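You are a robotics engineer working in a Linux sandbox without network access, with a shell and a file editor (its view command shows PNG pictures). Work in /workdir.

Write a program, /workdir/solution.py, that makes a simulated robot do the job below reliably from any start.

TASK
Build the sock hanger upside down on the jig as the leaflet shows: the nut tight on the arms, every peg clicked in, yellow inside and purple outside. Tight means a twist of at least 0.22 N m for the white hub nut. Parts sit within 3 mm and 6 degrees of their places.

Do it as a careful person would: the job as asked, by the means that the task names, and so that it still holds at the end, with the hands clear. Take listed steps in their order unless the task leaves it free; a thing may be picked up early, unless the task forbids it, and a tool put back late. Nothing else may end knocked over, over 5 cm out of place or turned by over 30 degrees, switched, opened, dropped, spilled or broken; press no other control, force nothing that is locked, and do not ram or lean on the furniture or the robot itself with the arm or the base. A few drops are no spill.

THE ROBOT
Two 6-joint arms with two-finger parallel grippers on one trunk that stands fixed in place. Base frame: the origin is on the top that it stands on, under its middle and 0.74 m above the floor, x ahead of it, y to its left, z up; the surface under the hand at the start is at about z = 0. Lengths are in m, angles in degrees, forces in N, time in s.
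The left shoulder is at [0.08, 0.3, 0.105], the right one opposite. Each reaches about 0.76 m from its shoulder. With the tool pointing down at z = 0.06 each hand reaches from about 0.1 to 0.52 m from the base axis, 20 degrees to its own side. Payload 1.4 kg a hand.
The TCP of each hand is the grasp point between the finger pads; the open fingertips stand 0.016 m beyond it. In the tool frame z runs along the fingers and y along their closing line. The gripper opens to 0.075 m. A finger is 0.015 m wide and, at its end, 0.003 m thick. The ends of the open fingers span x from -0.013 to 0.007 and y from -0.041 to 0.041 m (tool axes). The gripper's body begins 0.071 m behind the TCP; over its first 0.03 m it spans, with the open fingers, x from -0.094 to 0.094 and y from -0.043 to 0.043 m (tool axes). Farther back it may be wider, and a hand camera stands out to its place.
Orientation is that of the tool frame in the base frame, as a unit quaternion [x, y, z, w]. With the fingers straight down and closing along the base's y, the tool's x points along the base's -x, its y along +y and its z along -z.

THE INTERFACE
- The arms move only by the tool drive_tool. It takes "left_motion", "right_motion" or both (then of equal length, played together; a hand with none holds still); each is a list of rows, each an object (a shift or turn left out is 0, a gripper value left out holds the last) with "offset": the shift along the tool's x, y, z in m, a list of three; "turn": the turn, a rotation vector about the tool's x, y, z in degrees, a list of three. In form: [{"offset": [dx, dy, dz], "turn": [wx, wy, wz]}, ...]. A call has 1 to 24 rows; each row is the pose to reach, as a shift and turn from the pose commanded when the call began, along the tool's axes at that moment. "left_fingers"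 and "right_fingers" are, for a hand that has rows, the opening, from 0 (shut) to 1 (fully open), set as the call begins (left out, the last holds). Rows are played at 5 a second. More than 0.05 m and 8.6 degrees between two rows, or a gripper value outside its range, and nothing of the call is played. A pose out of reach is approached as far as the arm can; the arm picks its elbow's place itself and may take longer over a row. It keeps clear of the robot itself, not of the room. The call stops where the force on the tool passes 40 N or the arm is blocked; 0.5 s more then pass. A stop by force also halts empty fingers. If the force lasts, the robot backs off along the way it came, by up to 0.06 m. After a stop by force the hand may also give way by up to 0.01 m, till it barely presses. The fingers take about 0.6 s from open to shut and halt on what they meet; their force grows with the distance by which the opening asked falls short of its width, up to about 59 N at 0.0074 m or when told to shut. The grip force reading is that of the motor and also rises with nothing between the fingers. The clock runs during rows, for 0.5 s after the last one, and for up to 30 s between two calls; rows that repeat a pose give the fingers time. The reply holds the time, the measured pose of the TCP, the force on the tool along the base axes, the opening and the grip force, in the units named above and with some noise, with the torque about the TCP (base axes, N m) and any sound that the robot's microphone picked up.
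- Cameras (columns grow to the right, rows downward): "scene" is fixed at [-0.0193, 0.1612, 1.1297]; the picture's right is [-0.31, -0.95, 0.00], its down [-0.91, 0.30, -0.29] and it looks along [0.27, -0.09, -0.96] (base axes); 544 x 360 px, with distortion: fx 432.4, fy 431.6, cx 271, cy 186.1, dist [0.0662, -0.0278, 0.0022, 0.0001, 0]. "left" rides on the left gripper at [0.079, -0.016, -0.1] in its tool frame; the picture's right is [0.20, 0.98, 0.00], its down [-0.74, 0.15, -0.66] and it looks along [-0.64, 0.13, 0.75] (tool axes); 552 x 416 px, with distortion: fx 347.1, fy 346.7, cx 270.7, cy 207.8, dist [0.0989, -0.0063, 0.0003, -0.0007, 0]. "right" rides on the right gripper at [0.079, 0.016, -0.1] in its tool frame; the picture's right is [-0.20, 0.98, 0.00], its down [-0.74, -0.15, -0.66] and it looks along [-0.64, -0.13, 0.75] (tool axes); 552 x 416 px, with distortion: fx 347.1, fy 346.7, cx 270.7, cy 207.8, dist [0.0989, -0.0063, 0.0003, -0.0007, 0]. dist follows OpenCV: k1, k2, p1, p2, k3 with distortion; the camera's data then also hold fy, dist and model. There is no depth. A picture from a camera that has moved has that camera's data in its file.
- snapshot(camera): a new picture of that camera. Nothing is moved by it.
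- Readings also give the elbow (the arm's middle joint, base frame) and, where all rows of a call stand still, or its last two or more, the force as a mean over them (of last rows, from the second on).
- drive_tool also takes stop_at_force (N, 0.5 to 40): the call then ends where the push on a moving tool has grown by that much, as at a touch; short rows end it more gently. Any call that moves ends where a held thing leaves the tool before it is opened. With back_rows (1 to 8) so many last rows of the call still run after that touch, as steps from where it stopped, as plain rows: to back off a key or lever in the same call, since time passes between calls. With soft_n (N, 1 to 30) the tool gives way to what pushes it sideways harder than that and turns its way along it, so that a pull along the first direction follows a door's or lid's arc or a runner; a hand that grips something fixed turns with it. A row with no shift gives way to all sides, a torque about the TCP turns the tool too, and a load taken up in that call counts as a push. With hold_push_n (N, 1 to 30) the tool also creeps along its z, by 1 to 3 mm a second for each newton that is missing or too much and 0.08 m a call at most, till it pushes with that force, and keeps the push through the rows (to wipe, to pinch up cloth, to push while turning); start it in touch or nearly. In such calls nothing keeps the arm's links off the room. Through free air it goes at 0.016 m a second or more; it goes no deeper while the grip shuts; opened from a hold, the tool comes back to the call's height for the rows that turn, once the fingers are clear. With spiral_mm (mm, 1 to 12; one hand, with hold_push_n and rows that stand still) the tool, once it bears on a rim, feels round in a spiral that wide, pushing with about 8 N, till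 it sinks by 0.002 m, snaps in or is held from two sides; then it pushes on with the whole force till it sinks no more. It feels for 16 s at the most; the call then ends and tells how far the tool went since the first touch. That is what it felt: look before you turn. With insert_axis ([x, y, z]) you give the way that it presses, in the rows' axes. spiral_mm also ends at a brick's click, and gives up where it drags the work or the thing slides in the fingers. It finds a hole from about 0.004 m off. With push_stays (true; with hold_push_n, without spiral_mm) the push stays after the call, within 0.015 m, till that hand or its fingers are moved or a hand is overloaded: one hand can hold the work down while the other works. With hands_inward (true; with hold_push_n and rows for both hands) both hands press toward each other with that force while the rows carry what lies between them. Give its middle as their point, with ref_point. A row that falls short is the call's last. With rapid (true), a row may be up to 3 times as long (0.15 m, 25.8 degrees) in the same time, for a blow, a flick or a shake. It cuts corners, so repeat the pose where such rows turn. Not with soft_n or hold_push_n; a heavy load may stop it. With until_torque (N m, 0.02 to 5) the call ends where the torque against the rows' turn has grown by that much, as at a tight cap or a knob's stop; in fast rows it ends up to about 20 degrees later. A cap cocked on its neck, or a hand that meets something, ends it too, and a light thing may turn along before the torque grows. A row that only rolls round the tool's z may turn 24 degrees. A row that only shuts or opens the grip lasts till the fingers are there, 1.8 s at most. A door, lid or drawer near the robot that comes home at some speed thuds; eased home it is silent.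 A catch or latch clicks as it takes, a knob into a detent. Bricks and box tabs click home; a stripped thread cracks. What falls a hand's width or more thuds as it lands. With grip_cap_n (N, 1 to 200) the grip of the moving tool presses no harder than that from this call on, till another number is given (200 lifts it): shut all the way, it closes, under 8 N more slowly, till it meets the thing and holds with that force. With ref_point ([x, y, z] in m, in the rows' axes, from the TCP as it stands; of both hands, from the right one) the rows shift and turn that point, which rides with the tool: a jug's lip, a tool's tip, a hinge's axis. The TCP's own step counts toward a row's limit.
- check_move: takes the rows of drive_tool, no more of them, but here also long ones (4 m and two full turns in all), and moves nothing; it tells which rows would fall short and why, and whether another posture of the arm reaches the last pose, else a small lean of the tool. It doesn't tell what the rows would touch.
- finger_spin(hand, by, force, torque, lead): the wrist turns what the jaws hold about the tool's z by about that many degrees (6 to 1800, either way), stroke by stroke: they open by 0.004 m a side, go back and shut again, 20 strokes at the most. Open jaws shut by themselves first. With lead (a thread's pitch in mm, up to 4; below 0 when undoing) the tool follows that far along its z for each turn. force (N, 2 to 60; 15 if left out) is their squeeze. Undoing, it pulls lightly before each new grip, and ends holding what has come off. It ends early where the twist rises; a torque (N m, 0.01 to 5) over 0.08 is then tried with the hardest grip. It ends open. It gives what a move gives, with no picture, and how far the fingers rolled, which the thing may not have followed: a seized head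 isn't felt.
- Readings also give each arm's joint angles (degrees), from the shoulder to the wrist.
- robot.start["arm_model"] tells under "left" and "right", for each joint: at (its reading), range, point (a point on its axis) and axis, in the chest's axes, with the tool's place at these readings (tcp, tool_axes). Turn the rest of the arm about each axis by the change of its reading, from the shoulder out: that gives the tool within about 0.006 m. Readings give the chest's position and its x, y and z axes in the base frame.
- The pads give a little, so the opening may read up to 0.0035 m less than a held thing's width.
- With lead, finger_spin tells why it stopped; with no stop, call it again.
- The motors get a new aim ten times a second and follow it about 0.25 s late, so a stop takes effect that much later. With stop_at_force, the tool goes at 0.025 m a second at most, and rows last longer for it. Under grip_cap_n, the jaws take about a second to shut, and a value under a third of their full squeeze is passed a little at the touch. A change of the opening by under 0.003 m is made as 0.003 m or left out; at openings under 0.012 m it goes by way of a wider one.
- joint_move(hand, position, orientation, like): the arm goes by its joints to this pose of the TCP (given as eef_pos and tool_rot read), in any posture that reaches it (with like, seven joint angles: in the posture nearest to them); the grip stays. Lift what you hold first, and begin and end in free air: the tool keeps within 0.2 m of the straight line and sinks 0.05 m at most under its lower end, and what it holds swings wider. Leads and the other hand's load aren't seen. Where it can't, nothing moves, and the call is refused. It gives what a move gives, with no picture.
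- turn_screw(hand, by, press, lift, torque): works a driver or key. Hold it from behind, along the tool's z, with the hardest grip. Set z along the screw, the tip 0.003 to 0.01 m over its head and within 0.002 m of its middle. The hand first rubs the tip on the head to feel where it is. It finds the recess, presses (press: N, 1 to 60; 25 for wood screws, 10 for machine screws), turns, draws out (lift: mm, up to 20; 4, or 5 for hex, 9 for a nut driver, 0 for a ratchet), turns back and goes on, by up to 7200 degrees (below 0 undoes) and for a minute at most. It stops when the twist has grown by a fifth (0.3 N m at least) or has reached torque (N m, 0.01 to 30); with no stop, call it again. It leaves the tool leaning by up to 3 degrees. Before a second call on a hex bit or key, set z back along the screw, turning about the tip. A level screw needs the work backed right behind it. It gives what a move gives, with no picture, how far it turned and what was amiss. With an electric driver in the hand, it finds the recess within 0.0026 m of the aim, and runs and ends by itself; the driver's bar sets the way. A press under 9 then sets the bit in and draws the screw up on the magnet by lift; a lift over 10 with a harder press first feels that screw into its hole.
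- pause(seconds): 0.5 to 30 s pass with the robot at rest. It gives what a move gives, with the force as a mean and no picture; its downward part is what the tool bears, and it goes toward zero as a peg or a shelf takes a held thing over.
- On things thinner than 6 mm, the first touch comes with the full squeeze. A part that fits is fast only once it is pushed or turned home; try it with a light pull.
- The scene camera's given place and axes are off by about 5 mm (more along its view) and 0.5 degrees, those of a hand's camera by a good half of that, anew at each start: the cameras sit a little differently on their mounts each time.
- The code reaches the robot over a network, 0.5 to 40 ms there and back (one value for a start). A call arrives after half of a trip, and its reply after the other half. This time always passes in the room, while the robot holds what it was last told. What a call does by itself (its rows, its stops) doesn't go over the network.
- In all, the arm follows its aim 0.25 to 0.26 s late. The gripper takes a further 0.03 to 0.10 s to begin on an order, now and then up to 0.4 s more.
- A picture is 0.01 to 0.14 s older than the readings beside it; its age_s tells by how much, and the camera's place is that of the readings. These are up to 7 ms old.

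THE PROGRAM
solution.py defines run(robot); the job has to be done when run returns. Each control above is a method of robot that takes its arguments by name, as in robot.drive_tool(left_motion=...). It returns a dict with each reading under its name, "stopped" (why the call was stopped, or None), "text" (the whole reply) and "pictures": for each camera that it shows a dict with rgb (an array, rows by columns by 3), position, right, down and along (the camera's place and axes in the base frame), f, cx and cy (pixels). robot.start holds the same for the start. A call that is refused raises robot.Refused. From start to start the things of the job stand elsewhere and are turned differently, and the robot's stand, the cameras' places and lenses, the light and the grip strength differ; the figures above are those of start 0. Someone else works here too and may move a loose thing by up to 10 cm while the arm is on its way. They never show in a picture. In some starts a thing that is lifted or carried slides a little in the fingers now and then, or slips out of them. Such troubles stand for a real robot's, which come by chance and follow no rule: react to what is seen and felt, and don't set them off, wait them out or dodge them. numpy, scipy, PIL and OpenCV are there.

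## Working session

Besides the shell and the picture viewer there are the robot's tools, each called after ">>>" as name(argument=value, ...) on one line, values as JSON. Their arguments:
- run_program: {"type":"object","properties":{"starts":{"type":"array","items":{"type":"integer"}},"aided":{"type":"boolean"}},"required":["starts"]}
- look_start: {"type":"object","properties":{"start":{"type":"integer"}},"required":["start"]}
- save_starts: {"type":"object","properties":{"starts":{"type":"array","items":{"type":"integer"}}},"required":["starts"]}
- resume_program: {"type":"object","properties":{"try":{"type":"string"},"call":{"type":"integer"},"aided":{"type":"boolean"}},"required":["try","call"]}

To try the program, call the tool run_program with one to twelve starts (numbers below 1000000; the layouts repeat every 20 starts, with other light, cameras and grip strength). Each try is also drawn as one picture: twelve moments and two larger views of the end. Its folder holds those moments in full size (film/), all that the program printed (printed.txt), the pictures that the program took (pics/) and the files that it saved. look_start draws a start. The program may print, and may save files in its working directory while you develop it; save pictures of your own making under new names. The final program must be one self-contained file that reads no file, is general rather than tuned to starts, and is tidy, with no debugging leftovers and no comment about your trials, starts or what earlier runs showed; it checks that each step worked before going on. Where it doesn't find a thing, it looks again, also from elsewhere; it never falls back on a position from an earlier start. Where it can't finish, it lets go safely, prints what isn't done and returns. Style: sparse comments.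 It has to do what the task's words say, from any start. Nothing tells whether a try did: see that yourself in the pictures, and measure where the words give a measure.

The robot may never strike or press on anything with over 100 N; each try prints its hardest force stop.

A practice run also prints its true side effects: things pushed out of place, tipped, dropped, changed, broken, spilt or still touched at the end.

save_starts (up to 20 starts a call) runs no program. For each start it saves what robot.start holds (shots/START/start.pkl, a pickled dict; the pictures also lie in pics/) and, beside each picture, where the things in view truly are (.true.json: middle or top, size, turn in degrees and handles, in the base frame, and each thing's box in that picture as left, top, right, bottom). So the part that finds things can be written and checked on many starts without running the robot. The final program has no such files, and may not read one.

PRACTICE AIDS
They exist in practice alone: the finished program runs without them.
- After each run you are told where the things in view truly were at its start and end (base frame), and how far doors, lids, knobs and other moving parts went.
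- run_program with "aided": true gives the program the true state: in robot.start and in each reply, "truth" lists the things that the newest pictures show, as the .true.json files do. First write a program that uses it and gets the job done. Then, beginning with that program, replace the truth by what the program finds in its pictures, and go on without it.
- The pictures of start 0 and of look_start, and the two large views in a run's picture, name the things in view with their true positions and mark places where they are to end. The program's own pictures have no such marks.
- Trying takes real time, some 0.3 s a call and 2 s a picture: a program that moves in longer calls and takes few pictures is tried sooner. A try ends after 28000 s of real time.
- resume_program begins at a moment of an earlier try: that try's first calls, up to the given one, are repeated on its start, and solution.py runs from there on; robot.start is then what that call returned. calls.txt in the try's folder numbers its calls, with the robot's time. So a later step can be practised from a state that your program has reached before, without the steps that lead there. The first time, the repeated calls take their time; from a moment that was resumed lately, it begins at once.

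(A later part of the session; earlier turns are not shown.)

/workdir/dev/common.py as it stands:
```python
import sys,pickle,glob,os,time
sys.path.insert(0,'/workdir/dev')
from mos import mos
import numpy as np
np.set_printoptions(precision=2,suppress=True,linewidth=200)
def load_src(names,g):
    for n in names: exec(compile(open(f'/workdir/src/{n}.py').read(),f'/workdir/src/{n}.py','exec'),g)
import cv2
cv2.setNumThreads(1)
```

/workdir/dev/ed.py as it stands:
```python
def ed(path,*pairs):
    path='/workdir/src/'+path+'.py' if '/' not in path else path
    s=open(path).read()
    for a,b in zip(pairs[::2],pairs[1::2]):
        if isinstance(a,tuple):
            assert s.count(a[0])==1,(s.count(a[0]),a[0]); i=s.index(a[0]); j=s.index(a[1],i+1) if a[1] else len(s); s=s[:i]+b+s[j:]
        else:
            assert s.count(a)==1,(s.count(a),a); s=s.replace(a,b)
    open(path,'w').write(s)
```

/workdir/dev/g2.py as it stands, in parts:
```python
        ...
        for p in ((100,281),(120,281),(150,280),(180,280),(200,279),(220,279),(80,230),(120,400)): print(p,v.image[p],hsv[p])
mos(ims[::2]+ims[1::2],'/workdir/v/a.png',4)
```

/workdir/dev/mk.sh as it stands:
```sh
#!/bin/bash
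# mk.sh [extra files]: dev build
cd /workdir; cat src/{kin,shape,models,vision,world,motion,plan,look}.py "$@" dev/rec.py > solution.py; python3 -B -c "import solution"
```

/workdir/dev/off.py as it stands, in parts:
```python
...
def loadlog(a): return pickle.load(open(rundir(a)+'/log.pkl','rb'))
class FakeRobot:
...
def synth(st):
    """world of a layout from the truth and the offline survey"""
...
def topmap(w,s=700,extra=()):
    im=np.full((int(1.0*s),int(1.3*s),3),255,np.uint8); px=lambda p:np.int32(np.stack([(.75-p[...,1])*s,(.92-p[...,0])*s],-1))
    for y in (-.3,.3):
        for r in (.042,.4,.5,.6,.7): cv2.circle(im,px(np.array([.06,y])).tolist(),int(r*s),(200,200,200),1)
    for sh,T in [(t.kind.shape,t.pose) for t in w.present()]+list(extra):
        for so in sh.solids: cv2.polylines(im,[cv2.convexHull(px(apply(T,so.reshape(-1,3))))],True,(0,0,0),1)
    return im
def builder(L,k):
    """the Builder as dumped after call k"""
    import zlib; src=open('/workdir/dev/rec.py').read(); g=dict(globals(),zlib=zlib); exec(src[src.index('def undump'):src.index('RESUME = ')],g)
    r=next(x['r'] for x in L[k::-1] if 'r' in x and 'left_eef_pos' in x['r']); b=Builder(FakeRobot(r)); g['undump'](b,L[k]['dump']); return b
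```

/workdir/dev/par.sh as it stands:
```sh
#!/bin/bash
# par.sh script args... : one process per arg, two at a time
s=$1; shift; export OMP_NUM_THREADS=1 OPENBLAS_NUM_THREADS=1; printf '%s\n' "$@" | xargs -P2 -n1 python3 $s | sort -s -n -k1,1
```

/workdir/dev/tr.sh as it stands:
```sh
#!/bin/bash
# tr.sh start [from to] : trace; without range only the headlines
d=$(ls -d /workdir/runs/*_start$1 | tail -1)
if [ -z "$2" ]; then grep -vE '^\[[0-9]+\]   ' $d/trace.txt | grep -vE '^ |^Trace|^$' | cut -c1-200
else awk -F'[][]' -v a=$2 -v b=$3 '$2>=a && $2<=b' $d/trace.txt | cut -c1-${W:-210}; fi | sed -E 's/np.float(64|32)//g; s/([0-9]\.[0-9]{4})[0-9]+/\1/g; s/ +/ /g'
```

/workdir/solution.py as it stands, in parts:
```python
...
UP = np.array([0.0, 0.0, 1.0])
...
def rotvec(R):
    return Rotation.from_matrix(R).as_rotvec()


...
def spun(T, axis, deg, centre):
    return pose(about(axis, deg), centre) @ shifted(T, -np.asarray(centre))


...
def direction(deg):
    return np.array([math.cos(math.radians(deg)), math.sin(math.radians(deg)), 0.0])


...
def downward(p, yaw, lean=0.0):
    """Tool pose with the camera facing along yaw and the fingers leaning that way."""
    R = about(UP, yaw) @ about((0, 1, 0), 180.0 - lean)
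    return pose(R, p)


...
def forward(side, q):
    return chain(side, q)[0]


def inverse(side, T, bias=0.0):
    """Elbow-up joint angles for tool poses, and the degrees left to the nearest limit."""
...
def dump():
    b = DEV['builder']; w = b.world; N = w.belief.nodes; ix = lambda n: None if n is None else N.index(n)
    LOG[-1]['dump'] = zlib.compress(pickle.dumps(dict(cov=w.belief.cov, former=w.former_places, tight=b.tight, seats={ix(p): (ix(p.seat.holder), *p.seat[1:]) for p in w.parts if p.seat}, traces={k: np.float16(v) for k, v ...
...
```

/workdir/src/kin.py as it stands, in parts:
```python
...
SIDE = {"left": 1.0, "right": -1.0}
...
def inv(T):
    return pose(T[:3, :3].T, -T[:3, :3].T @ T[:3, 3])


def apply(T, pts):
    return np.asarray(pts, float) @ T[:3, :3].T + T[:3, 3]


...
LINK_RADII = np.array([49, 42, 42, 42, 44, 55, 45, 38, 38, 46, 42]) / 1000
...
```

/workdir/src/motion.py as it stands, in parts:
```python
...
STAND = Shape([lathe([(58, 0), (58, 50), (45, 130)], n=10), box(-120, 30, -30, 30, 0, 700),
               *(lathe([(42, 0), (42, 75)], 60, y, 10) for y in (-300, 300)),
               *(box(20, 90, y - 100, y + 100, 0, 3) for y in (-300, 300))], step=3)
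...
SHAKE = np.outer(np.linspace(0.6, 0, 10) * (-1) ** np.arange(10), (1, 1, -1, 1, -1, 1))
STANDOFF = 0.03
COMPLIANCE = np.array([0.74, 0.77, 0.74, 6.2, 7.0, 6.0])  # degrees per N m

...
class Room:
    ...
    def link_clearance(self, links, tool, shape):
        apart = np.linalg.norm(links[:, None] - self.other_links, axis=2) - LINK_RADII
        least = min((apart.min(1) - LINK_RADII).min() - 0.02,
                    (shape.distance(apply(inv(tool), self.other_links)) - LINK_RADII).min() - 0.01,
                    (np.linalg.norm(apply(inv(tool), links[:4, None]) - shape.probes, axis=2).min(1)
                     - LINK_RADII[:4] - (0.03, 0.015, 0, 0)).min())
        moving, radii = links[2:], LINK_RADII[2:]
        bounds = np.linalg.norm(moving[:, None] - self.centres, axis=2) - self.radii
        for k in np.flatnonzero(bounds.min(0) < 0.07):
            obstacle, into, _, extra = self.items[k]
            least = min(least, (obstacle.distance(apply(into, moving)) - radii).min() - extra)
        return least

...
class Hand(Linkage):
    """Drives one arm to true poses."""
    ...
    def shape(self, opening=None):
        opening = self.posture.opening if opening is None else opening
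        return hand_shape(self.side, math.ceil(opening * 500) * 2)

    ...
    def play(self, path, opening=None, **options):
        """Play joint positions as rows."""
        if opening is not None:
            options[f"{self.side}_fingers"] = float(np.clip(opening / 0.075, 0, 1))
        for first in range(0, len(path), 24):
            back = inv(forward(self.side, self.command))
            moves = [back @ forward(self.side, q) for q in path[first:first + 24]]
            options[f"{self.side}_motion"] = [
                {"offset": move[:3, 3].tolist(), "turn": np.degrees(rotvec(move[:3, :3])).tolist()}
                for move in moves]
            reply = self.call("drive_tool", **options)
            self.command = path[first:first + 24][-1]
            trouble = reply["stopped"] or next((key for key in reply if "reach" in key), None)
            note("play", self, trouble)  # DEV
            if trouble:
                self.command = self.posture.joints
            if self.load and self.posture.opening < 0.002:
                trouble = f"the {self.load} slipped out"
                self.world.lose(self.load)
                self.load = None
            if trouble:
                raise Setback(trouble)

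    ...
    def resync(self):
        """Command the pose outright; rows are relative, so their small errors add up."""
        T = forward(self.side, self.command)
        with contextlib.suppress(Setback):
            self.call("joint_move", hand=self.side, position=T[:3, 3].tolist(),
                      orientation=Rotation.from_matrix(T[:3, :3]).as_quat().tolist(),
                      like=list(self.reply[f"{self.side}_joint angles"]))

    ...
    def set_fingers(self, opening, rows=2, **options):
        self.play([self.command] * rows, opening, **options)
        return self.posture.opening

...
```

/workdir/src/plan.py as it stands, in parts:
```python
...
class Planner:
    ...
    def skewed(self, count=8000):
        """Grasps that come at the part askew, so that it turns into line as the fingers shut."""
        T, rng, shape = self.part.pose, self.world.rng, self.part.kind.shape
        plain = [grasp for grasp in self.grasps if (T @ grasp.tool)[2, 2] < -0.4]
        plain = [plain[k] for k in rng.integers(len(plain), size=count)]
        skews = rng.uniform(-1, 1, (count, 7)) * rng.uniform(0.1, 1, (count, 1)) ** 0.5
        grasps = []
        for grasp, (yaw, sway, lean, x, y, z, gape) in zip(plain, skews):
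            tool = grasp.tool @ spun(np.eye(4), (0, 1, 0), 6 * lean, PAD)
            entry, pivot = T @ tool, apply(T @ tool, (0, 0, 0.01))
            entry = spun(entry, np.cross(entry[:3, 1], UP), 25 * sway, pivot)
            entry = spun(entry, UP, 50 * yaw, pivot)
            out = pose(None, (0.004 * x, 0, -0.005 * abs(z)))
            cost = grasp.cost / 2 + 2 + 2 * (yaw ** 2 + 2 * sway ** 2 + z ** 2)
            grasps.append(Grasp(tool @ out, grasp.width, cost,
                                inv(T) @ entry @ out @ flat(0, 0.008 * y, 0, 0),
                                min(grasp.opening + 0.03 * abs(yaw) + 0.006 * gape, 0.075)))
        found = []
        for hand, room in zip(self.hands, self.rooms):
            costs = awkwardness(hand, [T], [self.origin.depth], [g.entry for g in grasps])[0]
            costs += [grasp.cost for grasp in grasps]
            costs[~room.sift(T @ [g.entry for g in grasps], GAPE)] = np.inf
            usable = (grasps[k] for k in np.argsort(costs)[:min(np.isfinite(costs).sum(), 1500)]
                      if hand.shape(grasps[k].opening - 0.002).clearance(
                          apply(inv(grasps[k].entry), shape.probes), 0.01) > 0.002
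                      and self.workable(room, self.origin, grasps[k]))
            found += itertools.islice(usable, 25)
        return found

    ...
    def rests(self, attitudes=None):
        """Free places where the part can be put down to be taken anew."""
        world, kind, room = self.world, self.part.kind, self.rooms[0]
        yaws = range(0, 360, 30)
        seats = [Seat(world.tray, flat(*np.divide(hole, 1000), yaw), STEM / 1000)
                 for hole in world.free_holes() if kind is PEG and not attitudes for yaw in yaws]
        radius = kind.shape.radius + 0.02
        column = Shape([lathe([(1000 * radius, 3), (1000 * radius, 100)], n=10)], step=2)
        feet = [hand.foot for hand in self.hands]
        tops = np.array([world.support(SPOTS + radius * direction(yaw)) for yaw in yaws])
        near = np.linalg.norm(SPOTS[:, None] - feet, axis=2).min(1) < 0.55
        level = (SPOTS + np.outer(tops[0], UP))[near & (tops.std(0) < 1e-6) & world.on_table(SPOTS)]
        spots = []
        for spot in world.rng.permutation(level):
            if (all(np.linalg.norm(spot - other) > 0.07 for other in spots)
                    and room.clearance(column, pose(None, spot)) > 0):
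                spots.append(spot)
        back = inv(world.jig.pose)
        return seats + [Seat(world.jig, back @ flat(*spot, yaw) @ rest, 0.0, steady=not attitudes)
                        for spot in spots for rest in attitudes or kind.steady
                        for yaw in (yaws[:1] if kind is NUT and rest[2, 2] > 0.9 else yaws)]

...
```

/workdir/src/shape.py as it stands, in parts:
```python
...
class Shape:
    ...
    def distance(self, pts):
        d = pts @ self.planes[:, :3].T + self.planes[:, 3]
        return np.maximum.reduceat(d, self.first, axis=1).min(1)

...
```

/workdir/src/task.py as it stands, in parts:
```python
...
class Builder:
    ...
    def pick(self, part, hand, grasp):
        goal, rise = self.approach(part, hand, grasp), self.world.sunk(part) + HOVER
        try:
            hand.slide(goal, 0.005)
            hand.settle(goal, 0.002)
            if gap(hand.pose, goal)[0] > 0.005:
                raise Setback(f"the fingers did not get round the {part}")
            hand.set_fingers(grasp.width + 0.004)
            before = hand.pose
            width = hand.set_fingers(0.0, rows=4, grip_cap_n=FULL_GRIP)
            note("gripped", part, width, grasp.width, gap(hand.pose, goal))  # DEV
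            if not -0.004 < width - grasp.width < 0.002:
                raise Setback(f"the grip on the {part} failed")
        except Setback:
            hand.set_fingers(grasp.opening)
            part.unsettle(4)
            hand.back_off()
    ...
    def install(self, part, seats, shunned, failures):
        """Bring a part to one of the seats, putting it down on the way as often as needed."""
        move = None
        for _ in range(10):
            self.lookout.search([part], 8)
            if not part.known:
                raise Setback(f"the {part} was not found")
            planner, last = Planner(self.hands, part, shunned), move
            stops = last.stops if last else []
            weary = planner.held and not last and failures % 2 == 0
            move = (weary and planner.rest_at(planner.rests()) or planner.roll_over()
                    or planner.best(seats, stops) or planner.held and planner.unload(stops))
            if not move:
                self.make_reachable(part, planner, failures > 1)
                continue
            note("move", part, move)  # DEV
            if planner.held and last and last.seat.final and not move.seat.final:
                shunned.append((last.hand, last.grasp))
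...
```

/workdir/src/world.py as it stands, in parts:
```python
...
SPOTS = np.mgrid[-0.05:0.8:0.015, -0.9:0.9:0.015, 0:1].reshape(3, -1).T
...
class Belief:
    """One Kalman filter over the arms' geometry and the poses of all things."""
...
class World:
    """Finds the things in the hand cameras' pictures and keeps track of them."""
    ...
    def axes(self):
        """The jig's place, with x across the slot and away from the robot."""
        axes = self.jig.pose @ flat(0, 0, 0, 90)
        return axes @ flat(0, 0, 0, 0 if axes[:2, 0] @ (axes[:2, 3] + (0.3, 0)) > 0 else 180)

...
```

```bash
cd /workdir/dev && grep -l "out of reach\|itself\|own" ../runs/*/trace.txt | head -20; grep -h "approached\|itself" ../runs/02*/trace.txt | cut -c1-260 | head; cat > t1.py <<'E'
from off import *
rows=[]
for d in sorted(glob.glob('/workdir/runs/02*')):
    try: L=pickle.load(open(d+'/log.pkl','rb'))
    except Exception: continue
    w=World(Belief()); H={s:Hand(FakeRobot(L[0]['r']),w,s) for s in SIDE}
    for k,e in enumerate(L):
        if 'q' not in e: continue
        s='left' if 'left_motion' in e['kw'] else 'right'; h=H[s]; h.bias=np.zeros(6)
        T,links=h.links(e['q']); sh=h.shape(e['r'][s+'_gripper_width'])
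        own=(np.linalg.norm(apply(inv(T), links[:4, None]) - sh.probes, axis=2).min(1)- LINK_RADII[:4])
        rows.append((own[:2].min(),d[-11:],k,(own*1e3).round(),any('reach' in x for x in e['r'])))
rows.sort(key=lambda r:r[0])
for r in rows[:12]: print(r[1:])
print([r[1:] for r in rows if r[-1]])
E
python3 t1.py
```

```text
../runs/013_start2/trace.txt
../runs/013_start5/trace.txt
../runs/016_start2/trace.txt
../runs/017_start2/trace.txt
../runs/017_start3/trace.txt
../runs/017_start5/trace.txt
../runs/019_start3/trace.txt
../runs/022_start0/trace.txt
../runs/022_start5/trace.txt
../runs/023_start0/trace.txt
../runs/023_start2/trace.txt
../runs/023_start4/trace.txt
../runs/023_start5/trace.txt
../runs/023_start6/trace.txt
../runs/023_start9/trace.txt
[188]    l 339.4 tcp [120.2  425.51  42.04] lag [-0.37 -0.22 -5.71] F [-0.5, 0.4, 1.3] M [-0.04, 0.01, -0.03] w 0.0281 0 left hand out of reach, approached as far as the arm can {'left hand out of reach, approached as far as the arm can': "row 1 (row 1: the ar
[188] SETBACK left hand out of reach, approached as far as the arm can ['install', 'pick', 'settle', 'play']
[196]    l 351.3 tcp [111.42 428.03  34.32] lag [ -6.4    0.56 -15.92] F [0.1, -0.5, 0.9] M [-0.01, -0.02, 0.0] w 0.0282 0.1 left hand out of reach, approached as far as the arm can {'left hand out of reach, approached as far as the arm can': "row 2 (row 2: th
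[198] SETBACK left hand out of reach, approached as far as the arm can ['install', 'pick', 'slide', 'trace', 'play']
('/022_start5', 121, array([ 2., 25., 28., 58.]), False)
('/022_start5', 117, array([ 5., 24., 30., 64.]), False)
('/022_start5', 119, array([ 6., 24., 30., 64.]), False)
('/022_start5', 118, array([ 6., 24., 30., 63.]), False)
('/022_start5', 120, array([ 6., 25., 30., 64.]), False)
('/022_start5', 115, array([ 8., 23., 26., 53.]), False)
('/023_start0', 2565, array([ 12.,  58., 106., 142.]), False)
('/022_start5', 113, array([13., 24., 26., 47.]), False)
('/022_start5', 188, array([ 16.,  50.,  86., 117.]), True)
('/022_start5', 186, array([ 16.,  50.,  85., 118.]), False)
('/022_start5', 197, array([ 17.,  47.,  78., 117.]), False)
('/022_start5', 196, array([ 17.,  47.,  78., 117.]), True)
[('/022_start5', 188, array([ 16.,  50.,  86., 117.]), True), ('/022_start5', 196, array([ 17.,  47.,  78., 117.]), True)]
```

```bash
cd /workdir/dev && grep -h "approached" ../runs/022_start5/trace.txt | cut -c150-700; grep -E '^\[(11[0-9]|12[0-4]|18[0-8])\]' ../runs/022_start5/trace.txt | cut -c1-200
```

```text
oached as far as the arm can {'left hand out of reach, approached as far as the arm can': "row 1 (row 1: the arm would meet the robot's body; short by 0.006 m and 0.0 degrees)"}

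approached as far as the arm can {'left hand out of reach, approached as far as the arm can': "row 2 (row 2: the arm would meet the robot's body; short by 0.006 m and 0.0 degrees)"}

[110]    l 210.7 tcp [187.89 318.07  90.54] lag [-0.71  0.71  0.81] F [-1.1, -0.2, 1.2] M [0.01, 0.01, -0.01] w 0.0036 0.1  
[111]    l 211.6 tcp [165.34 316.95  85.16] lag [-0.51  1.02  0.53] F [1.9, -0.8, 1.0] M [-0.03, 0.08, 0.04] w 0.0036 0.1  
[112]   look arm 92 s95 r5 x8|arm 90 s76 r4 x12 +0pegs
[113]    l 213.7 tcp [140.72 348.91  44.93] lag [-0.23  0.17  0.43] F [1.0, 0.1, 1.1] M [-0.01, -0.01, 0.01] w 0.0286 0  
[114]   look arm 83 s31 r4 x2|arm 97 s41 r4 x0|arm 85 s56 r3 x5 +0pegs
[115]    l 216.5 tcp [139.66 342.53  34.66] lag [0.17 0.56 0.27] F [0.0, -1.0, 0.1] M [0.02, -0.01, 0.05] w 0.0286 0   settle [0.15 0.58 0.28]
[116]   look arm 96 s36 r3 x9|arm 83 s58 r3 x4 +0pegs
[117]    l 218.2 tcp [138.58 333.01  19.51] lag [ 0.28 -0.21 -0.72] F [-0.3, -0.1, 0.7] M [0.01, 0.05, 0.01] w 0.0286 0  
[118]    l 220.9 tcp [138.53 333.56  19.51] lag [ 0.23  0.52 -0.24] F [-0.3, -0.6, 0.0] M [0.01, -0.01, 0.01] w 0.0286 0   settle [ 0.22  0.58 -0.14]
[119]    l 222 tcp [138.51 333.68  19.51] lag [ 0.23  0.42 -0.24] F [-0.5, -1.22, 0.25] M [-0.01, 0.01, 0.02] w 0.0186 0.1  
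[120]    l 223.6 tcp [138.58 333.66  19.52] lag [ 0.13  0.52 -0.24] F [0.35, -0.13, -0.17] M [0.0, 0.01, 0.04] w 0.0134 60.2  
[120] gripped arm 0.0134 0.0145 (np.float64(0.0005337446706776437), 0.2633832070638005)
[121]    l 224.9 tcp [139.14 334.46  29.85] lag [ 0.16 -0.12  2.45] F [0.4, -0.7, -0.7] M [0.02, 0.01, 0.01] w 0.0134 59.8  
[122]   look arm 95 s31 r4 x3|arm* 92 s46 r9 x11 +0pegs
[122] PUT  arm [0.13 0.29 0.02] left cost 2.054 w 0.0134 at [ 5.13  0.36 12.63] lean 30 30 to [ 0.02  0.12 -0.  ] tilt 3 0 False cpu 45
[123]    l 231.7 tcp [272.14 297.16 185.44] lag [-0.42  1.78  0.22] F [2.8, 0.7, 2.5] M [-0.06, 0.07, 0.0] w 0.0134 59.8  
[124]    l 237.2 tcp [ 23.43 122.55  97.44] lag [-0.31 -0.34 -1.01] F [1.5, 3.3, -1.4] M [-0.02, -0.07, 0.07] w 0.0134 60.1  
[180]    l 323.5 tcp [341.66  68.73  89.89] lag [ 0.1   0.75 -0.9 ] F [0.21, -0.31, 0.71] M [0.0, 0.0, -0.02] w 0.0231 0.1  
[181]    l 325.4 tcp [338.79  69.91 116.96] lag [-0.67 -0.02  4.4 ] F [0.7, -0.6, -0.5] M [-0.01, -0.02, -0.04] w 0.0231 0.1  
[182]   look arm 77 s92 r16 x0|blo 98 s54 r5 x0|hub 72 s35 r4 x5 +0pegs
[182] seated arm [ 0.7  -0.5  -0.84] 0.7673
[182] PICK arm [0.1  0.43 0.01] left cost 1.558 w 0.014 at [40.   0.  12.4] lean 0 1 to [0.31 0.11 0.07] tilt 0 1 True cpu 53
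[183]    l 330.2 tcp [164.65 406.14  70.63] lag [-1.14  2.59  0.88] F [0.7, -0.6, -0.3] M [0.02, -0.05, 0.03] w 0.0042 0.1  
[184]   look arm 97 s57 r4 x11 +0pegs
[185]    l 335.9 tcp [145.95 432.06  56.39] lag [ 1.1   0.57 -0.19] F [-1.4, -2.4, -2.0] M [0.04, -0.01, -0.08] w 0.0281 0.1  
[186]    l 338.5 tcp [121.07 426.67  48.4 ] lag [-1.39 -1.53  0.09] F [1.6, -1.7, -1.4] M [0.06, 0.08, 0.02] w 0.0281 0  
[187]   look arm 80 s100 r4 x9 +0pegs
[188]    l 339.4 tcp [120.2  425.51  42.04] lag [-0.37 -0.22 -5.71] F [-0.5, 0.4, 1.3] M [-0.04, 0.01, -0.03] w 0.0281 0 left hand out of reach, approached as far as the arm can {'left hand out of rea
[188] SETBACK left hand out of reach, approached as far as the arm can ['install', 'pick', 'settle', 'play']
[188] PICK arm [0.1  0.43 0.01] left cost 2.701 w 0.014 at [56.    0.   14.95] lean 20 21 to [0.31 0.11 0.07] tilt 0 1 True cpu 54
```

```bash
cd /workdir/dev && cat > t1.py <<'E'
from off import *
for a,ks in (('022:5',(118,121,186,188,196,197)),('023:0',(2565,))):
  L=loadlog(a); w=World(Belief()); H={s:Hand(FakeRobot(L[0]['r']),w,s) for s in SIDE}
  for k in ks:
    e=L[k]; s='left' if 'left_motion' in e['kw'] else 'right'; h=H[s]
    T=forward(s,e['q']); print(k,s,e['q'].round(),'shoulder in tool',(apply(inv(T),np.array([0.08,.3*SIDE[s],.105]))*1e3).round(),'foot',(apply(inv(T),np.array([0.06,.3*SIDE[s],.04]))*1e3).round(), e['r'][s+'_elbow'])
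E
python3 t1.py; grep -rh "check_move" ../runs/*/calls.txt | head -3; grep -l check_move ../runs/*/solution.py | head
```

```text
118 left [-57.   1. 143.  66.  78.  22.] shoulder in tool [ 72.  56. -50.] foot [40. 75.  7.] [0.0741, 0.321, 0.3689]
121 left [-57.  -1. 142.  69.  78.  23.] shoulder in tool [ 67.  57. -41.] foot [35. 75. 16.] [0.0699, 0.3139, 0.3689]
186 left [-79. -29. 144.  67.  91.  84.] shoulder in tool [ -9. 126. -55.] foot [-27. 130.  11.] [0.0379, 0.1931, 0.3349]
188 left [-79. -29. 145.  66.  91.  84.] shoulder in tool [ -8. 126. -60.] foot [-26. 129.   6.] [0.0392, 0.1949, 0.3359]
196 left [-58. -25. 144.  69. 110. 105.] shoulder in tool [-20. 126. -63.] foot [-14. 129.   4.] [0.0111, 0.2212, 0.344]
197 left [-58. -25. 144.  69. 110. 105.] shoulder in tool [-20. 126. -63.] foot [-14. 129.   4.] [0.0111, 0.2212, 0.344]
2565 right [  2. -33. 146.  30.  90.   4.] shoulder in tool [ 147.  -14. -159.] foot [ 202.  -17. -119.] [-0.0629, -0.3039, 0.327]
5 3.9 s check_move
5 4.0 s check_move
5 3.9 s check_move
../runs/005_start10/solution.py
../runs/005_start15/solution.py
../runs/005_start7/solution.py
../runs/015_start5/solution.py
```

```bash
cd /workdir && cat > dev/x_guard.py <<'E'

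def run(robot):
    import pickle
    rng=np.random.default_rng(1); w=World(Belief()); H=[Hand(robot,w,s) for s in SIDE]; h=H[0]; out=[]
    back=inv(forward('left',h.command))
    while len(out)<500:
        az=rng.uniform(-100,100); r=rng.uniform(.06,.2)
        T=downward(h.foot+r*direction(az)+UP*rng.uniform(.015,.1),az+rng.uniform(-115,115))
        T=spun(T,direction(rng.uniform(0,360)),rng.uniform(0,45),T[:3,3])
        q,room=inverse('left',T)
        if room<4: continue
        sh=apply(inv(T),h.foot+.02*direction(-q[0])+.105*UP); d=np.linalg.norm(sh-h.shape(.028).probes,axis=1).min()-.049
        if not -.015<d<.045: continue
        m=back@T
        try: rp=robot.check_move(left_motion=[{"offset":m[:3,3].tolist(),"turn":np.degrees(rotvec(m[:3,:3])).tolist()}])['text']
        except robot.Refused as e: rp='REF '+str(e)
        out.append((T,q,sh,d,rp))
    pickle.dump(out,open('guard.pkl','wb'))
E
cat src/{kin,shape,models,vision,world,motion}.py dev/x_guard.py > solution.py; python3 -B -c "import solution"
```

```text
(no output)
```

>>> run_program(starts=[5])

```text
start 5: the program ran to its end; ended at 17 s after 500 calls; force stops 0; side effects: none; picture: runs/024_start5/film.png
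truly, at the start (base frame, m): hanger hub middle [0.395, -0.145, 0.056], turned -90.0 degrees; hanger arm middle [0.134, 0.287, 0.008], turned -96.0 degrees; hanger arm middle [0.105, 0.43, 0.008], turned 164.0 degrees; hanger arm middle [0.456, 0.228, 0.008], turned 80.0 degrees; hanger arm middle [0.492, 0.422, 0.008], turned -166.0 degrees; hanger arm middle [0.39, 0.458, 0.008], turned -94.0 degrees; white hub nut middle [0.439, -0.283, 0.011], turned 136.0 degrees; yellow hanger peg middle [0.225, -0.19, 0.037], turned -90.0 degrees; yellow hanger peg middle [0.177, -0.24, 0.037], turned -90.0 degrees; yellow hanger peg middle [0.225, -0.29, 0.037], turned -90.0 degrees; yellow hanger peg middle [0.273, -0.19, 0.037], turned -90.0 degrees; yellow hanger peg middle [0.273, -0.24, 0.037], turned -90.0 degrees; purple hanger peg middle [0.177, -0.19, 0.037], turned -90.0 degrees; purple hanger peg middle [0.177, -0.29, 0.037], turned -90.0 degrees; purple hanger peg middle [0.225, -0.14, 0.037], turned -90.0 degrees; purple hanger peg middle [0.225, -0.24, 0.037], turned -90.0 degrees
truly, at the end (base frame, m): hanger hub middle [0.395, -0.145, 0.056], turned -90.0 degrees; hanger arm middle [0.134, 0.287, 0.008], turned -96.0 degrees; hanger arm middle [0.105, 0.43, 0.008], turned 164.0 degrees; hanger arm middle [0.456, 0.228, 0.008], turned 80.0 degrees; hanger arm middle [0.492, 0.422, 0.008], turned -166.0 degrees; hanger arm middle [0.39, 0.458, 0.008], turned -94.0 degrees; white hub nut middle [0.439, -0.283, 0.011], turned 136.0 degrees; yellow hanger peg middle [0.225, -0.19, 0.037], turned -90.0 degrees; yellow hanger peg middle [0.177, -0.24, 0.037], turned -90.0 degrees; yellow hanger peg middle [0.225, -0.29, 0.037], turned -90.0 degrees; yellow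 hanger peg middle [0.273, -0.19, 0.037], turned -90.0 degrees; yellow hanger peg middle [0.273, -0.24, 0.037], turned -90.0 degrees; purple hanger peg middle [0.177, -0.19, 0.037], turned -90.0 degrees; purple hanger peg middle [0.177, -0.29, 0.037], turned -90.0 degrees; purple hanger peg middle [0.225, -0.14, 0.037], turned -90.0 degrees; purple hanger peg middle [0.225, -0.24, 0.037], turned -90.0 degrees
```

```bash
cd /workdir && dev/mk.sh src/task.py; cd dev; cat > t1.py <<'E'
from off import *
import re,collections
O=pickle.load(open('/workdir/runs/024_start5/guard.pkl','rb'))
print(collections.Counter(re.sub(r'-?[0-9.]+','#',o[4])[:200] for o in O).most_common(8))
import matplotlib; matplotlib.use('Agg'); import matplotlib.pyplot as plt
bad=np.array(["body" in o[4] for o in O]); sh=np.array([o[2] for o in O])*1e3; d=np.array([o[3] for o in O])*1e3; q=np.array([o[1] for o in O])
f,a=plt.subplots(1,3,figsize=(18,6)); c=np.where(bad,'r','g')
a[0].scatter(sh[:,0],sh[:,1],c=c,s=12); a[0].axis('equal'); a[1].scatter(np.degrees(np.arctan2(sh[:,1],sh[:,0])),d,c=c,s=12); a[2].scatter(q[:,0],q[:,1],c=c,s=12)
plt.tight_layout(); plt.savefig('/workdir/v/a.png',dpi=80)
E
python3 t1.py
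```

```text
[('every row is in reach', 242), ("left hand would fall short: row # (row #: the arm would meet the robot's body; short by # m and # degrees; no clear posture reaches the last pose from here)", 120), ("left hand would fall short: row # (row #: the arm would meet the robot's body; short by # m and # degrees; no clear posture reaches the last pose from here; it does with the tool turned by [#, #, #] d", 109), ("left hand would fall short: row # (row #: the arm would meet the robot's body; short by # m and # degrees; another posture of the arm reaches the last pose)", 24), ('left hand would fall short: row # (row #: joint # at its end (# is at the shoulder); short by # m and # degrees; no clear posture reaches the last pose from here; it does with the tool turned by [#, #', 3), ('left hand would fall short: row # (row #: joint # at its end (# is at the shoulder); short by # m and # degrees; another posture of the arm reaches the last pose)', 1), ('left hand would fall short: row # (row #: joint # at its end (# is at the shoulder); short by # m and # degrees; no clear posture reaches the last pose from here)', 1)]Traceback (most recent call last):
  File "/workdir/dev/t1.py", line 5, in <module>
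    import matplotlib; matplotlib.use('Agg'); import matplotlib.pyplot as plt
    ^^^^^^^^^^^^^^^^^
ModuleNotFoundError: No module named 'matplotlib'
```

View /workdir/v/a.png

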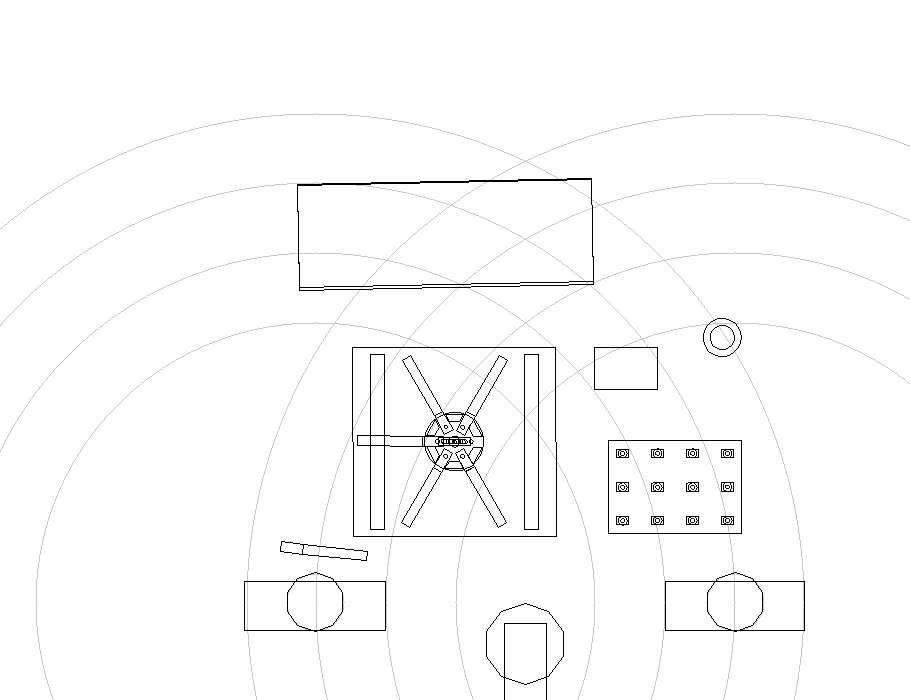

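```bash
cd /workdir/dev; cat >> off.py <<'E'
def scatter(panels,bad,size=520):
    ims=[]
    for name,x,y in panels:
        im=np.full((size,size,3),255,np.uint8); f=lambda v,a:20+(v-a.min())/(np.ptp(a)+1e-9)*(size-40)
        for u,v,b in zip(f(x,x),size-f(y,y),bad): cv2.circle(im,(int(u),int(v)),3,(0,0,255) if b else (0,160,0),-1)
        cv2.putText(im,f'{name} x {x.min():.0f}..{x.max():.0f} y {y.min():.0f}..{y.max():.0f}',(5,14),0,.5,(0,0,0),1); cv2.rectangle(im,(0,0),(size-1,size-1),0,1); ims.append(im)
    cv2.imwrite('/workdir/v/a.png',np.hstack(ims))
E
cat > t1.py <<'E'
from off import *
O=pickle.load(open('/workdir/runs/024_start5/guard.pkl','rb'))
bad=np.array(["body" in o[4] for o in O]); sh=np.array([o[2] for o in O])*1e3; d=np.array([o[3] for o in O])*1e3; q=np.array([o[1] for o in O])
ft=np.array([apply(inv(o[0]),np.array([.06,.3,.04])) for o in O])*1e3; p=np.array([o[0][:3,3] for o in O])*1e3
scatter([('shoulder xy',sh[:,0],sh[:,1]),('ang,d',np.degrees(np.arctan2(sh[:,1],sh[:,0])),d),('tcp',-p[:,1],p[:,0])],bad)
E
python3 t1.py
```

```text
(no output)
```

View /workdir/v/a.png

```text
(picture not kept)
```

```bash
cd /workdir/dev; cat > t1.py <<'E'
from off import *
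import re
O=pickle.load(open('/workdir/runs/024_start5/guard.pkl','rb'))
L=loadlog('022:5'); w=World(Belief()); h=Hand(FakeRobot(L[0]['r']),w,'left'); h.bias=np.zeros(6); h.parent.local=np.eye(4); h.errors*=0
O=[o for o in O if 'joint' not in o[4] and 'another posture' not in o[4]]
bad=np.array(["body" in o[4] for o in O])
def feats(T,q,op):
    _,links=h.links(q); pr=apply(T,h.shape(op).probes)
    own=np.linalg.norm(links[:6,None]-pr,axis=2).min(1)-LINK_RADII[:6]
    base=np.linalg.norm(np.c_[pr[:,:2]-(.06,.3),(pr[:,2]-.06).clip(0)],axis=1).min()-.042
    return np.r_[base,own]*1e3
for op in (.028,.075):
    F=np.array([feats(o[0],o[1],op) for o in O]); m=np.full(7,5.)
    for it in range(6):
        for j in range(7):
            c=np.arange(-20,50); e=[(((F<np.where(np.arange(7)==j,v,m)).any(1))!=bad).sum() for v in c]; m[j]=c[np.argmin(e)]
    pred=(F<m).any(1); print(op,m,(pred&~bad).sum(),(~pred&bad).sum(),len(O))
    print([feats(forward('left',L[k]['q']),L[k]['q'],op).round() for k in (118,121,186,188,196)])
for k in np.flatnonzero(~pred&bad): print(F[k].round(),O[k][1].round(),(O[k][2]*1e3).round(),re.findall('short by ([0-9.]+)',O[k][4]))
E
python3 t1.py
```

```text
0.028 [ 32.   5. -17. -16. -20. -20. -20.] 20 60 471
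[array([ 20.,   6.,  24.,  30.,  63., 107., 144.]), array([ 21.,   2.,  25.,  28.,  58.,  99., 136.]), array([ 55.,  16.,  50.,  85., 118., 145., 172.]), array([ 52.,  16.,  50.,  86., 117., 146., 173.]), array([ 52.,  17.,  47.,  78., 117., 147., 174.])]
0.075 [ 11.  -1. -12. -20. -20. -20. -20.] 12 46 471
[array([ -1.,   4.,  24.,  30.,  63., 107., 144.]), array([ -0.,  -1.,  25.,  28.,  58.,  99., 136.]), array([ 40.,  -2.,  41.,  85., 118., 145., 172.]), array([ 38.,  -3.,  43.,  86., 117., 146., 173.]), array([ 38.,  -2.,  38.,  78., 117., 147., 174.])]
[ 49.  19.  62.  99. 126. 153. 180.] [-69. -18. 143.  59.  89. -73.] [  -2. -133.  -71.] ['0.044']
[54. 38. 24. -1. 19. 48. 82.] [ 57.  17. 122.  83.  83. -22.] [ 91. -28.  28.] ['0.012']
[ 37.   7.  35.  69. 113. 159. 198.] [-88. -48. 166.  40.  51.  60.] [  -9.   80. -155.] ['0.006']
[ 30.   7.  31.  69. 108. 143. 170.] [-38.   1. 139.  72. 103. -66.] [ -26. -116.  -36.] ['0.052']
[ 51.  18.  57.  94. 125. 152. 178.] [ 69. -16. 143.  62.  79.  75.] [-28. 133. -64.] ['0.086']
[ 53.  39.   7.   8.  28.  66. 103.] [-76.  21. 126.  76.  85. -10.] [111. -10.   4.] ['0.041']
[ 61.  25.  54.  93. 133. 154. 174.] [ 90. -15. 136.  65.  70. -71.] [  45. -127.  -50.] ['0.106']
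[ 47.  24.  -1. -17.  11.  52.  90.] [-48. -22. 131.  80.  85.  -6.] [69.  2.  2.] ['0.017']
[ 23.   5.  21.  45.  81. 123. 159.] [118.   2. 135.  82. 111.  50.] [ 61.  36. -15.] ['0.167']
[ 61.  35.  38.  48.  79. 120. 156.] [-85. -14. 137.  64.  83.  26.] [ 88.  79. -47.] ['0.026']
[ 28.  18.  -1.   2.  38.  85. 124.] [-88.  -4. 138.  69.  72.   7.] [ 79.  55. -42.] ['0.034']
[ 42.  16.  32.  66. 110. 146. 165.] [ 51.   2. 133.  79.  60. -85.] [  47. -107.  -26.] ['0.043']
[ 24.   2.  22.  60. 102. 138. 168.] [-46. -10. 135.  75.  87. -62.] [  18. -102.  -17.] ['0.01']
[ 31.   5.  -3.  25.  60. 104. 142.] [-77.  -9. 137.  75.  72. -42.] [ 68. -44. -30.] ['0.096']
[ 42.  34.  35.  43.  68. 107. 142.] [-69.   7. 133.  68.  95. -37.] [  75. -105.  -30.] ['0.031']
[ 45.   8.  35.  70. 104. 139. 170.] [ 81. -26. 137.  70.  90.  44.] [ 52.  92. -32.] ['0.025']
[ 35.   6.  53.  85. 115. 154. 188.] [ 61. -47. 155.  48.  87.  52.] [  29.   96. -115.] ['0.011']
[ 31.  -0.  49.  90. 116. 146. 175.] [ 65. -20. 147.  63.  91.  86.] [-34. 114. -69.] ['0.057']
[ 52.   1.  -3.  14.  56. 103. 143.] [-14. -17. 136.  65.  91. -24.] [ 94. -65. -44.] ['0.007']
[ 39.   3.  30.  72. 113. 150. 172.] [ 55. -21. 137.  71.  78. -65.] [  36. -102.  -34.] ['0.014']
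[ 42.   4.  17.  40.  82. 128. 167.] [-85. -24. 145.  60.  88.  24.] [ 74.  55. -71.] ['0.06']
[ 82.  39.  40.  49.  81. 123. 159.] [109.  -6. 132.  58. 105. -30.] [ 107. -120.  -62.] ['0.032']
[ 58.  27.  49.  80. 112. 145. 170.] [-109.  -15.  133.   70.   92.   45.] [ 66. 103. -25.] ['0.064']
[ 41.   6.  26.  59. 104. 150. 187.] [131. -20. 157.  40. 127. -33.] [  52.  -86. -142.] ['0.11']
[ 39.   0.  44.  82. 121. 150. 177.] [115. -30. 144.  63.  94. -63.] [   6. -115.  -64.] ['0.1']
[ 18.   6.  40.  79. 119. 152. 182.] [127. -20. 147.  60. 122.  48.] [ 72.  58. -90.] ['0.195']
[ 53.  17.  45.  73. 114. 159. 197.] [-94. -54. 163.  40.  67. -87.] [ -31. -100. -149.] ['0.166']
[ 24.   7.  52.  80. 121. 165. 202.] [-94. -53. 162.  33.  71. -43.] [  42.  -76. -159.] ['0.178']
[ 43.   9.  53.  83. 118. 152. 179.] [-45. -23. 144.  59.  97. -58.] [  19. -121.  -72.] ['0.003']
[ 33.  -1.  46.  83. 118. 148. 177.] [-101.  -28.  147.   64.   75. -107.] [ -51. -113.  -72.] ['0.117']
[ 40.   8.  32.  71. 114. 145. 166.] [ 26.  -5. 136.  77.  60. -90.] [  33. -110.  -35.] ['0.007']
[ 55.  -1. -10.  11.  52.  99. 139.] [102.   1. 134.  66.  93.   4.] [113.   5. -38.] ['0.128']
[ 28.   1.  15.  43.  83. 128. 167.] [-55. -36. 154.  52. 120. -34.] [  34.  -88. -115.] ['0.149']
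[ 41.  26.  42.  66.  99. 124. 151.] [-91.   3. 127.  78.  88.  43.] [ 54. 101.   5.] ['0.042']
[ 60.  22.  54.  93. 131. 154. 176.] [-108.  -19.  138.   64.   90.   69.] [  8. 136. -48.] ['0.087']
[ 53.  22.  57.  81. 116. 157. 192.] [ 83. -51. 157.  46. 112. -86.] [ -51. -114. -128.] ['0.006']
[ 48.  16.  57.  96. 124. 151. 177.] [-99. -13. 143.  62.  88.  78.] [-21. 131. -62.] ['0.067']
[ 31.   0.  46.  85. 114. 152. 185.] [ 56. -49. 154.  51.  86.  48.] [  31.   90. -109.] ['0.003']
[ 24.   2.  51.  83. 112. 147. 180.] [-60. -35. 152.  58.  94.  96.] [-50. 107. -92.] ['0.017']
[ 29.   2.  51.  89. 116. 149. 180.] [-118.  -27.  149.   60.   81.   78.] [-33. 113. -82.] ['0.157']
[ 33.   3.  28.  30.  54.  94. 130.] [-38.  -5. 140.  68. 109. -33.] [  40. -104.  -50.] ['0.034']
[ 51.   7.  41.  69.  87. 119. 150.] [ 46. -29. 139.  67.  70.  36.] [ 38. 112. -52.] ['0.014']
[ 33.  10.  59.  95. 119. 151. 181.] [ 88. -29. 148.  57.  78. -77.] [   1. -119.  -88.] ['0.078']
[ 32.   6.  28.  67. 112. 144. 166.] [ 48.  -6. 137.  76.  85.  83.] [-44. 107. -21.] ['0.053']
[ 17.   5.  36.  70. 100. 135. 168.] [-58.  -1. 138.  69.  86.  42.] [ 48.  93. -37.] ['0.007']
[ 51.  38.  73. 114. 143. 168. 191.] [108.  -1. 138.  51. 132.  41.] [ 133.   83. -108.] ['0.136']
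```

```bash
cd /workdir/dev; cat > e1.py <<'E'
from ed import ed
ed('motion',("        least = min((apart.min(1) - LINK_RADII).min() - 0.02,","        moving, radii = links[2:]"),
'''        own = apply(inv(tool), links[:4, None]) - self.hand.shape(WIDE_OPEN).probes
        near = shape.distance(apply(inv(tool), self.other_links))
        least = min((apart.min(1) - LINK_RADII).min() - 0.02, (near - LINK_RADII).min() - 0.01,
                    (np.linalg.norm(own, axis=2).min(1) - LINK_RADII[:4]).min() - 0.008)
''',
"STANDOFF = 0.03\n","STANDOFF, WIDE_OPEN = 0.03, 0.075\n",
"opening / 0.075","opening / WIDE_OPEN")
ed('plan',"0.006 * gape, 0.075)","0.006 * gape, WIDE_OPEN)",
"        near = np.linalg.norm(SPOTS[:, None] - feet, axis=2).min(1) < 0.55\n",
"        near = abs(np.linalg.norm(SPOTS[:, None] - feet, axis=2).min(1) - 0.36) < 0.19\n")
ed('task',"            hand.set_fingers(grasp.width + 0.004)\n","            with contextlib.suppress(Setback):\n                hand.set_fingers(grasp.width + 0.004)\n",
"not last and failures % 2 == 0","not last and failures in (2, 4, 6)")
E
python3 e1.py
(time ./par.sh p2.py 0 1 2 3 4 5 6 7 8 9 10 11 12 13 14 15 16 17 18 19) 2>&1 | tail -24; cd ..; dev/tr.sh 6 | sed -n '1,200p' | awk -F'[][]' '$2>=330 && $2<=420'
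```

```text
0 4s t54r-169 hub r3 | arms l4 l2 l1 l1 l2 l3 | nut NONE[0.5  0.05] | r2 r3 r2 l2 r2 l4 | r2 l3 r1 r2 l4 r1
1 1s t55r-10 hub l5 | arms l2 l2 l1 l2 l1 l5 | nut l1 | l2 l2 l1 l1 l1 l1 | l2 l2 l1 l2 l1 l1
2 2s t0r-2 hub r2 | arms r3 l2 l2 r2 l2 l3 | nut r1 | r2 r3 r3 r2 r1 r2 | r3 r8+ r8+ r1 r1 r1
3 4s t0r-110 hub r6 | arms l7+ l2 l1 l2 l5S l2 | nut l1 | l2 r3 l3 r3 l2 l3 | l2 l3 r2 l2 l2 r2
4 5s t140r90 hub r17+ | arms l9+ l2 l2 l1 l2 l1 | nut r4 | r2 l4 r2 r6+ r2 r2 | l4 r3 r2 r6+ r2 r2
5 8s t0r-37 hub r2 | arms l10+S l2 l6+ l2 l3 l2 | nut r2 | r2 l2 r2 r6+ l2 r4 | r2 l2 r2 r2 l2 r7+S
6 5s t139r-30 hub l18+ | arms l2 NONE[0.77 0.27] l2 l2 l4 NONE[0.68 0.3 ] | nut l2 | l2 l2 l3 l1 l1 l1 | l3 l3 l3 l1 l1 r5
7 3s t139r-30 hub r18+ | arms l1 l2 l1 l2 l1 l1 | nut r2 | r3 l3 r2 l2 r2 l3 | l2 r2 l2 l4 l2 r2
8 8s t139r-270 hub r17+ | arms l5S l5 l1 l2 l2 l1 | nut l1 | l2 r3 l3 r3 l2 l3 | l2 l3 r2 l2 l2 r2
9 8s t140r90 hub r19+ | arms NONE[0.78 0.35] l15+S l4 l2 NONE[0.72 0.23] l3 | nut l2 | l2 l2 l3 l1 l1 l1 | l3 l3 r6+ l1 l1 l1
10 3s t140r-90 hub r17+ | arms l2 l3 l1 l2 l2 l2 | nut l1 | l2 r3 l3 r3 l2 l3 | l2 l3 r3 l2 l2 r2
11 3s t139r-30 hub l18+ | arms l3 l3 r3 l6 l2 r2 | nut r1 | r3 r3 r2 r1 r1 r1 | r2 r3 r3 r1 r1 r1
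12 6s t139r90 hub l16+ | arms l8+ l2 l2 l2 l7S l2 | nut r5+ | l2 l2 l1 l2 l2 l1 | l2 l3 l2 l2 l1 l1
13 3s t55r-10 hub r4 | arms l2 NONE[0.48 0.5 ] l2 l2 l2 l2 | nut r4 | r2 l3 r3 l2 r2 r2 | l3 l3 r2 r2 l3 r2
14 6s t55r-10 hub r10+S | arms r2 l2 l2 l2 l2 l2 | nut r4 | r2 l4 r2 r6+ r2 r2 | l4 r3 r2 r6+ r2 r2
15 4s t139r90 hub r17+ | arms r3 l8+ l1 l2 l1 l2 | nut r3 | r2 l3 r2 l2 r2 r2 | r2 l2 l2 r2 l2 r2
16 9s t55r-170 hub r4 | arms l1 l2 l5S l2 l2 l6S | nut r6+ | l2 r3 l3 r3 l2 l3 | l2 l3 r3 l2 l2 r2
17 2s t55r-10 hub r4 | arms l3 l2 l2 l2 l9+ l2 | nut r2 | r2 l4 r2 r6+ r2 r2 | l4 r3 r2 r6+ r2 r2
18 4s t140r88 hub r18+ | arms l2 l4 l6+ l5+ l2 r2 | nut r1 | r3 r2 r3 r2 r1 r2 | r3 r2 r4 r1 r1 r2
19 5s t4r-1 hub r2 | arms l2 l6+ r8+ l2 l6S l7 | nut r4 | r3 r2 r2 r4 r2 r1 | r3 r7+ r1 r7+ r2 r1

real	0m55.965s
user	1m27.689s
sys	0m7.721s
[339] down 0 [ 0.43 -0.49 -0.38]
[342] seated arm [-0.36 -0.65 -0. ] 0.3502
[342] DRAG (array([-0.14, 0.14, 0. ]), (10.2082))
[352] search arm [0.68 0.36 0.01]
[355] search arm [0.73 0.37 0.01]
[357] DRAG (array([-0.17, 0.1 , 0. ]), (1.3559))
[367] search arm [0.53 0.43 0.01]
[370] DRAG (array([-0.16, -0.04, 0. ]), (-10.0397))
[378] search arm [0.35 0.39 0.01]
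[382] search arm [0.45 0.4 0.01]
[384] DRAG (array([-0.06, 0.1 , 0. ]), (-9.7937))
[393] DRAG (array([-0.14, 0.14, 0. ]), (-10.0615))
[401] DRAG (array([ 0.13, -0.13, 0. ]), (-10.0708))
[408] DRAG (array([-0.05, 0.09, 0. ]), (-9.8266))
[410] PICK arm [0.35 0.44 0.01] left cost 6.656 w 0.014 at [40. 0. 12.4] lean 0 0 to [0.36 0.47 0. ] tilt 0 0 False cpu 253
[413] stale the arm lies otherwise than thought
[413] DRAG (array([-0.05, 0.09, 0. ]), (-9.8118))
```

```bash
cd /workdir; dev/tr.sh 0 | awk -F'[][]' '$2>=300 && $2<=360'; cd dev; cat > t1.py <<'E'
from off import *
L=loadlog('023:0'); k=[k for k,e in enumerate(L) if 'dump' in e and 300<k<325][-1]; print(k); b=builder(L,[k for k,e in enumerate(L) if 'dump' in e and 300<k<323][-1]); w=b.world
print((inv(w.axes())@w.nut.pose)[:3,3], (inv(w.axes())@w.leaflet.pose)[:3,3])
w2,H=synth(13)
cv2.imwrite('/workdir/v/a.png',np.hstack([topmap(w,600,extra=[(STAND,np.eye(4))]),topmap(w2,600)]))
E
python3 t1.py
```

```text
[301] search nut [ 0.49 -0. 0.01]
[303] search nut [0.49 0.04 0.01]
[305] search nut [0.49 0.04 0.01]
[311] PICK nut [0.5 0.05 0.01] left cost 3.886 w 0.0344 at [-3.3 0.89 18.7 ] lean 9 9 to [0.34 0.05 0.1 ] tilt 0 0 True cpu 64
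[326] SETBACK stopped in row 2 (left hand): the held thing left the tool; the commanded pose is now the measured one ['install', 'pick', 'set_fingers', 'play']
[326] DRAG False
[330] SETBACK the nut can't be reached ['install']
[330] PICK nut [0.5 0.05 0.01] left cost 3.877 w 0.0344 at [ 0. 0. 17.85] lean 10 10 to [0.34 0.05 0.1 ] tilt 0 0 True cpu 68
[344] gripped nut 0.0312 0.0344 ((0.0029), 0.7034)
[346] PUT nut [0.51 0.05 0.03] left cost 2.801 w 0.0312 at [ 1.58 -0. 20.39] lean 11 11 to [0.34 0.05 0.1 ] tilt 1 0 True cpu 70
[355] down 0 [-0.52 0.73 0.18]
[358] seated nut [-0.26 0.68 0.24] 0.4085
[358] MARK
311
[ 0.16 -0.   -0.  ] [ 0.22  0.02 -0.  ]
```

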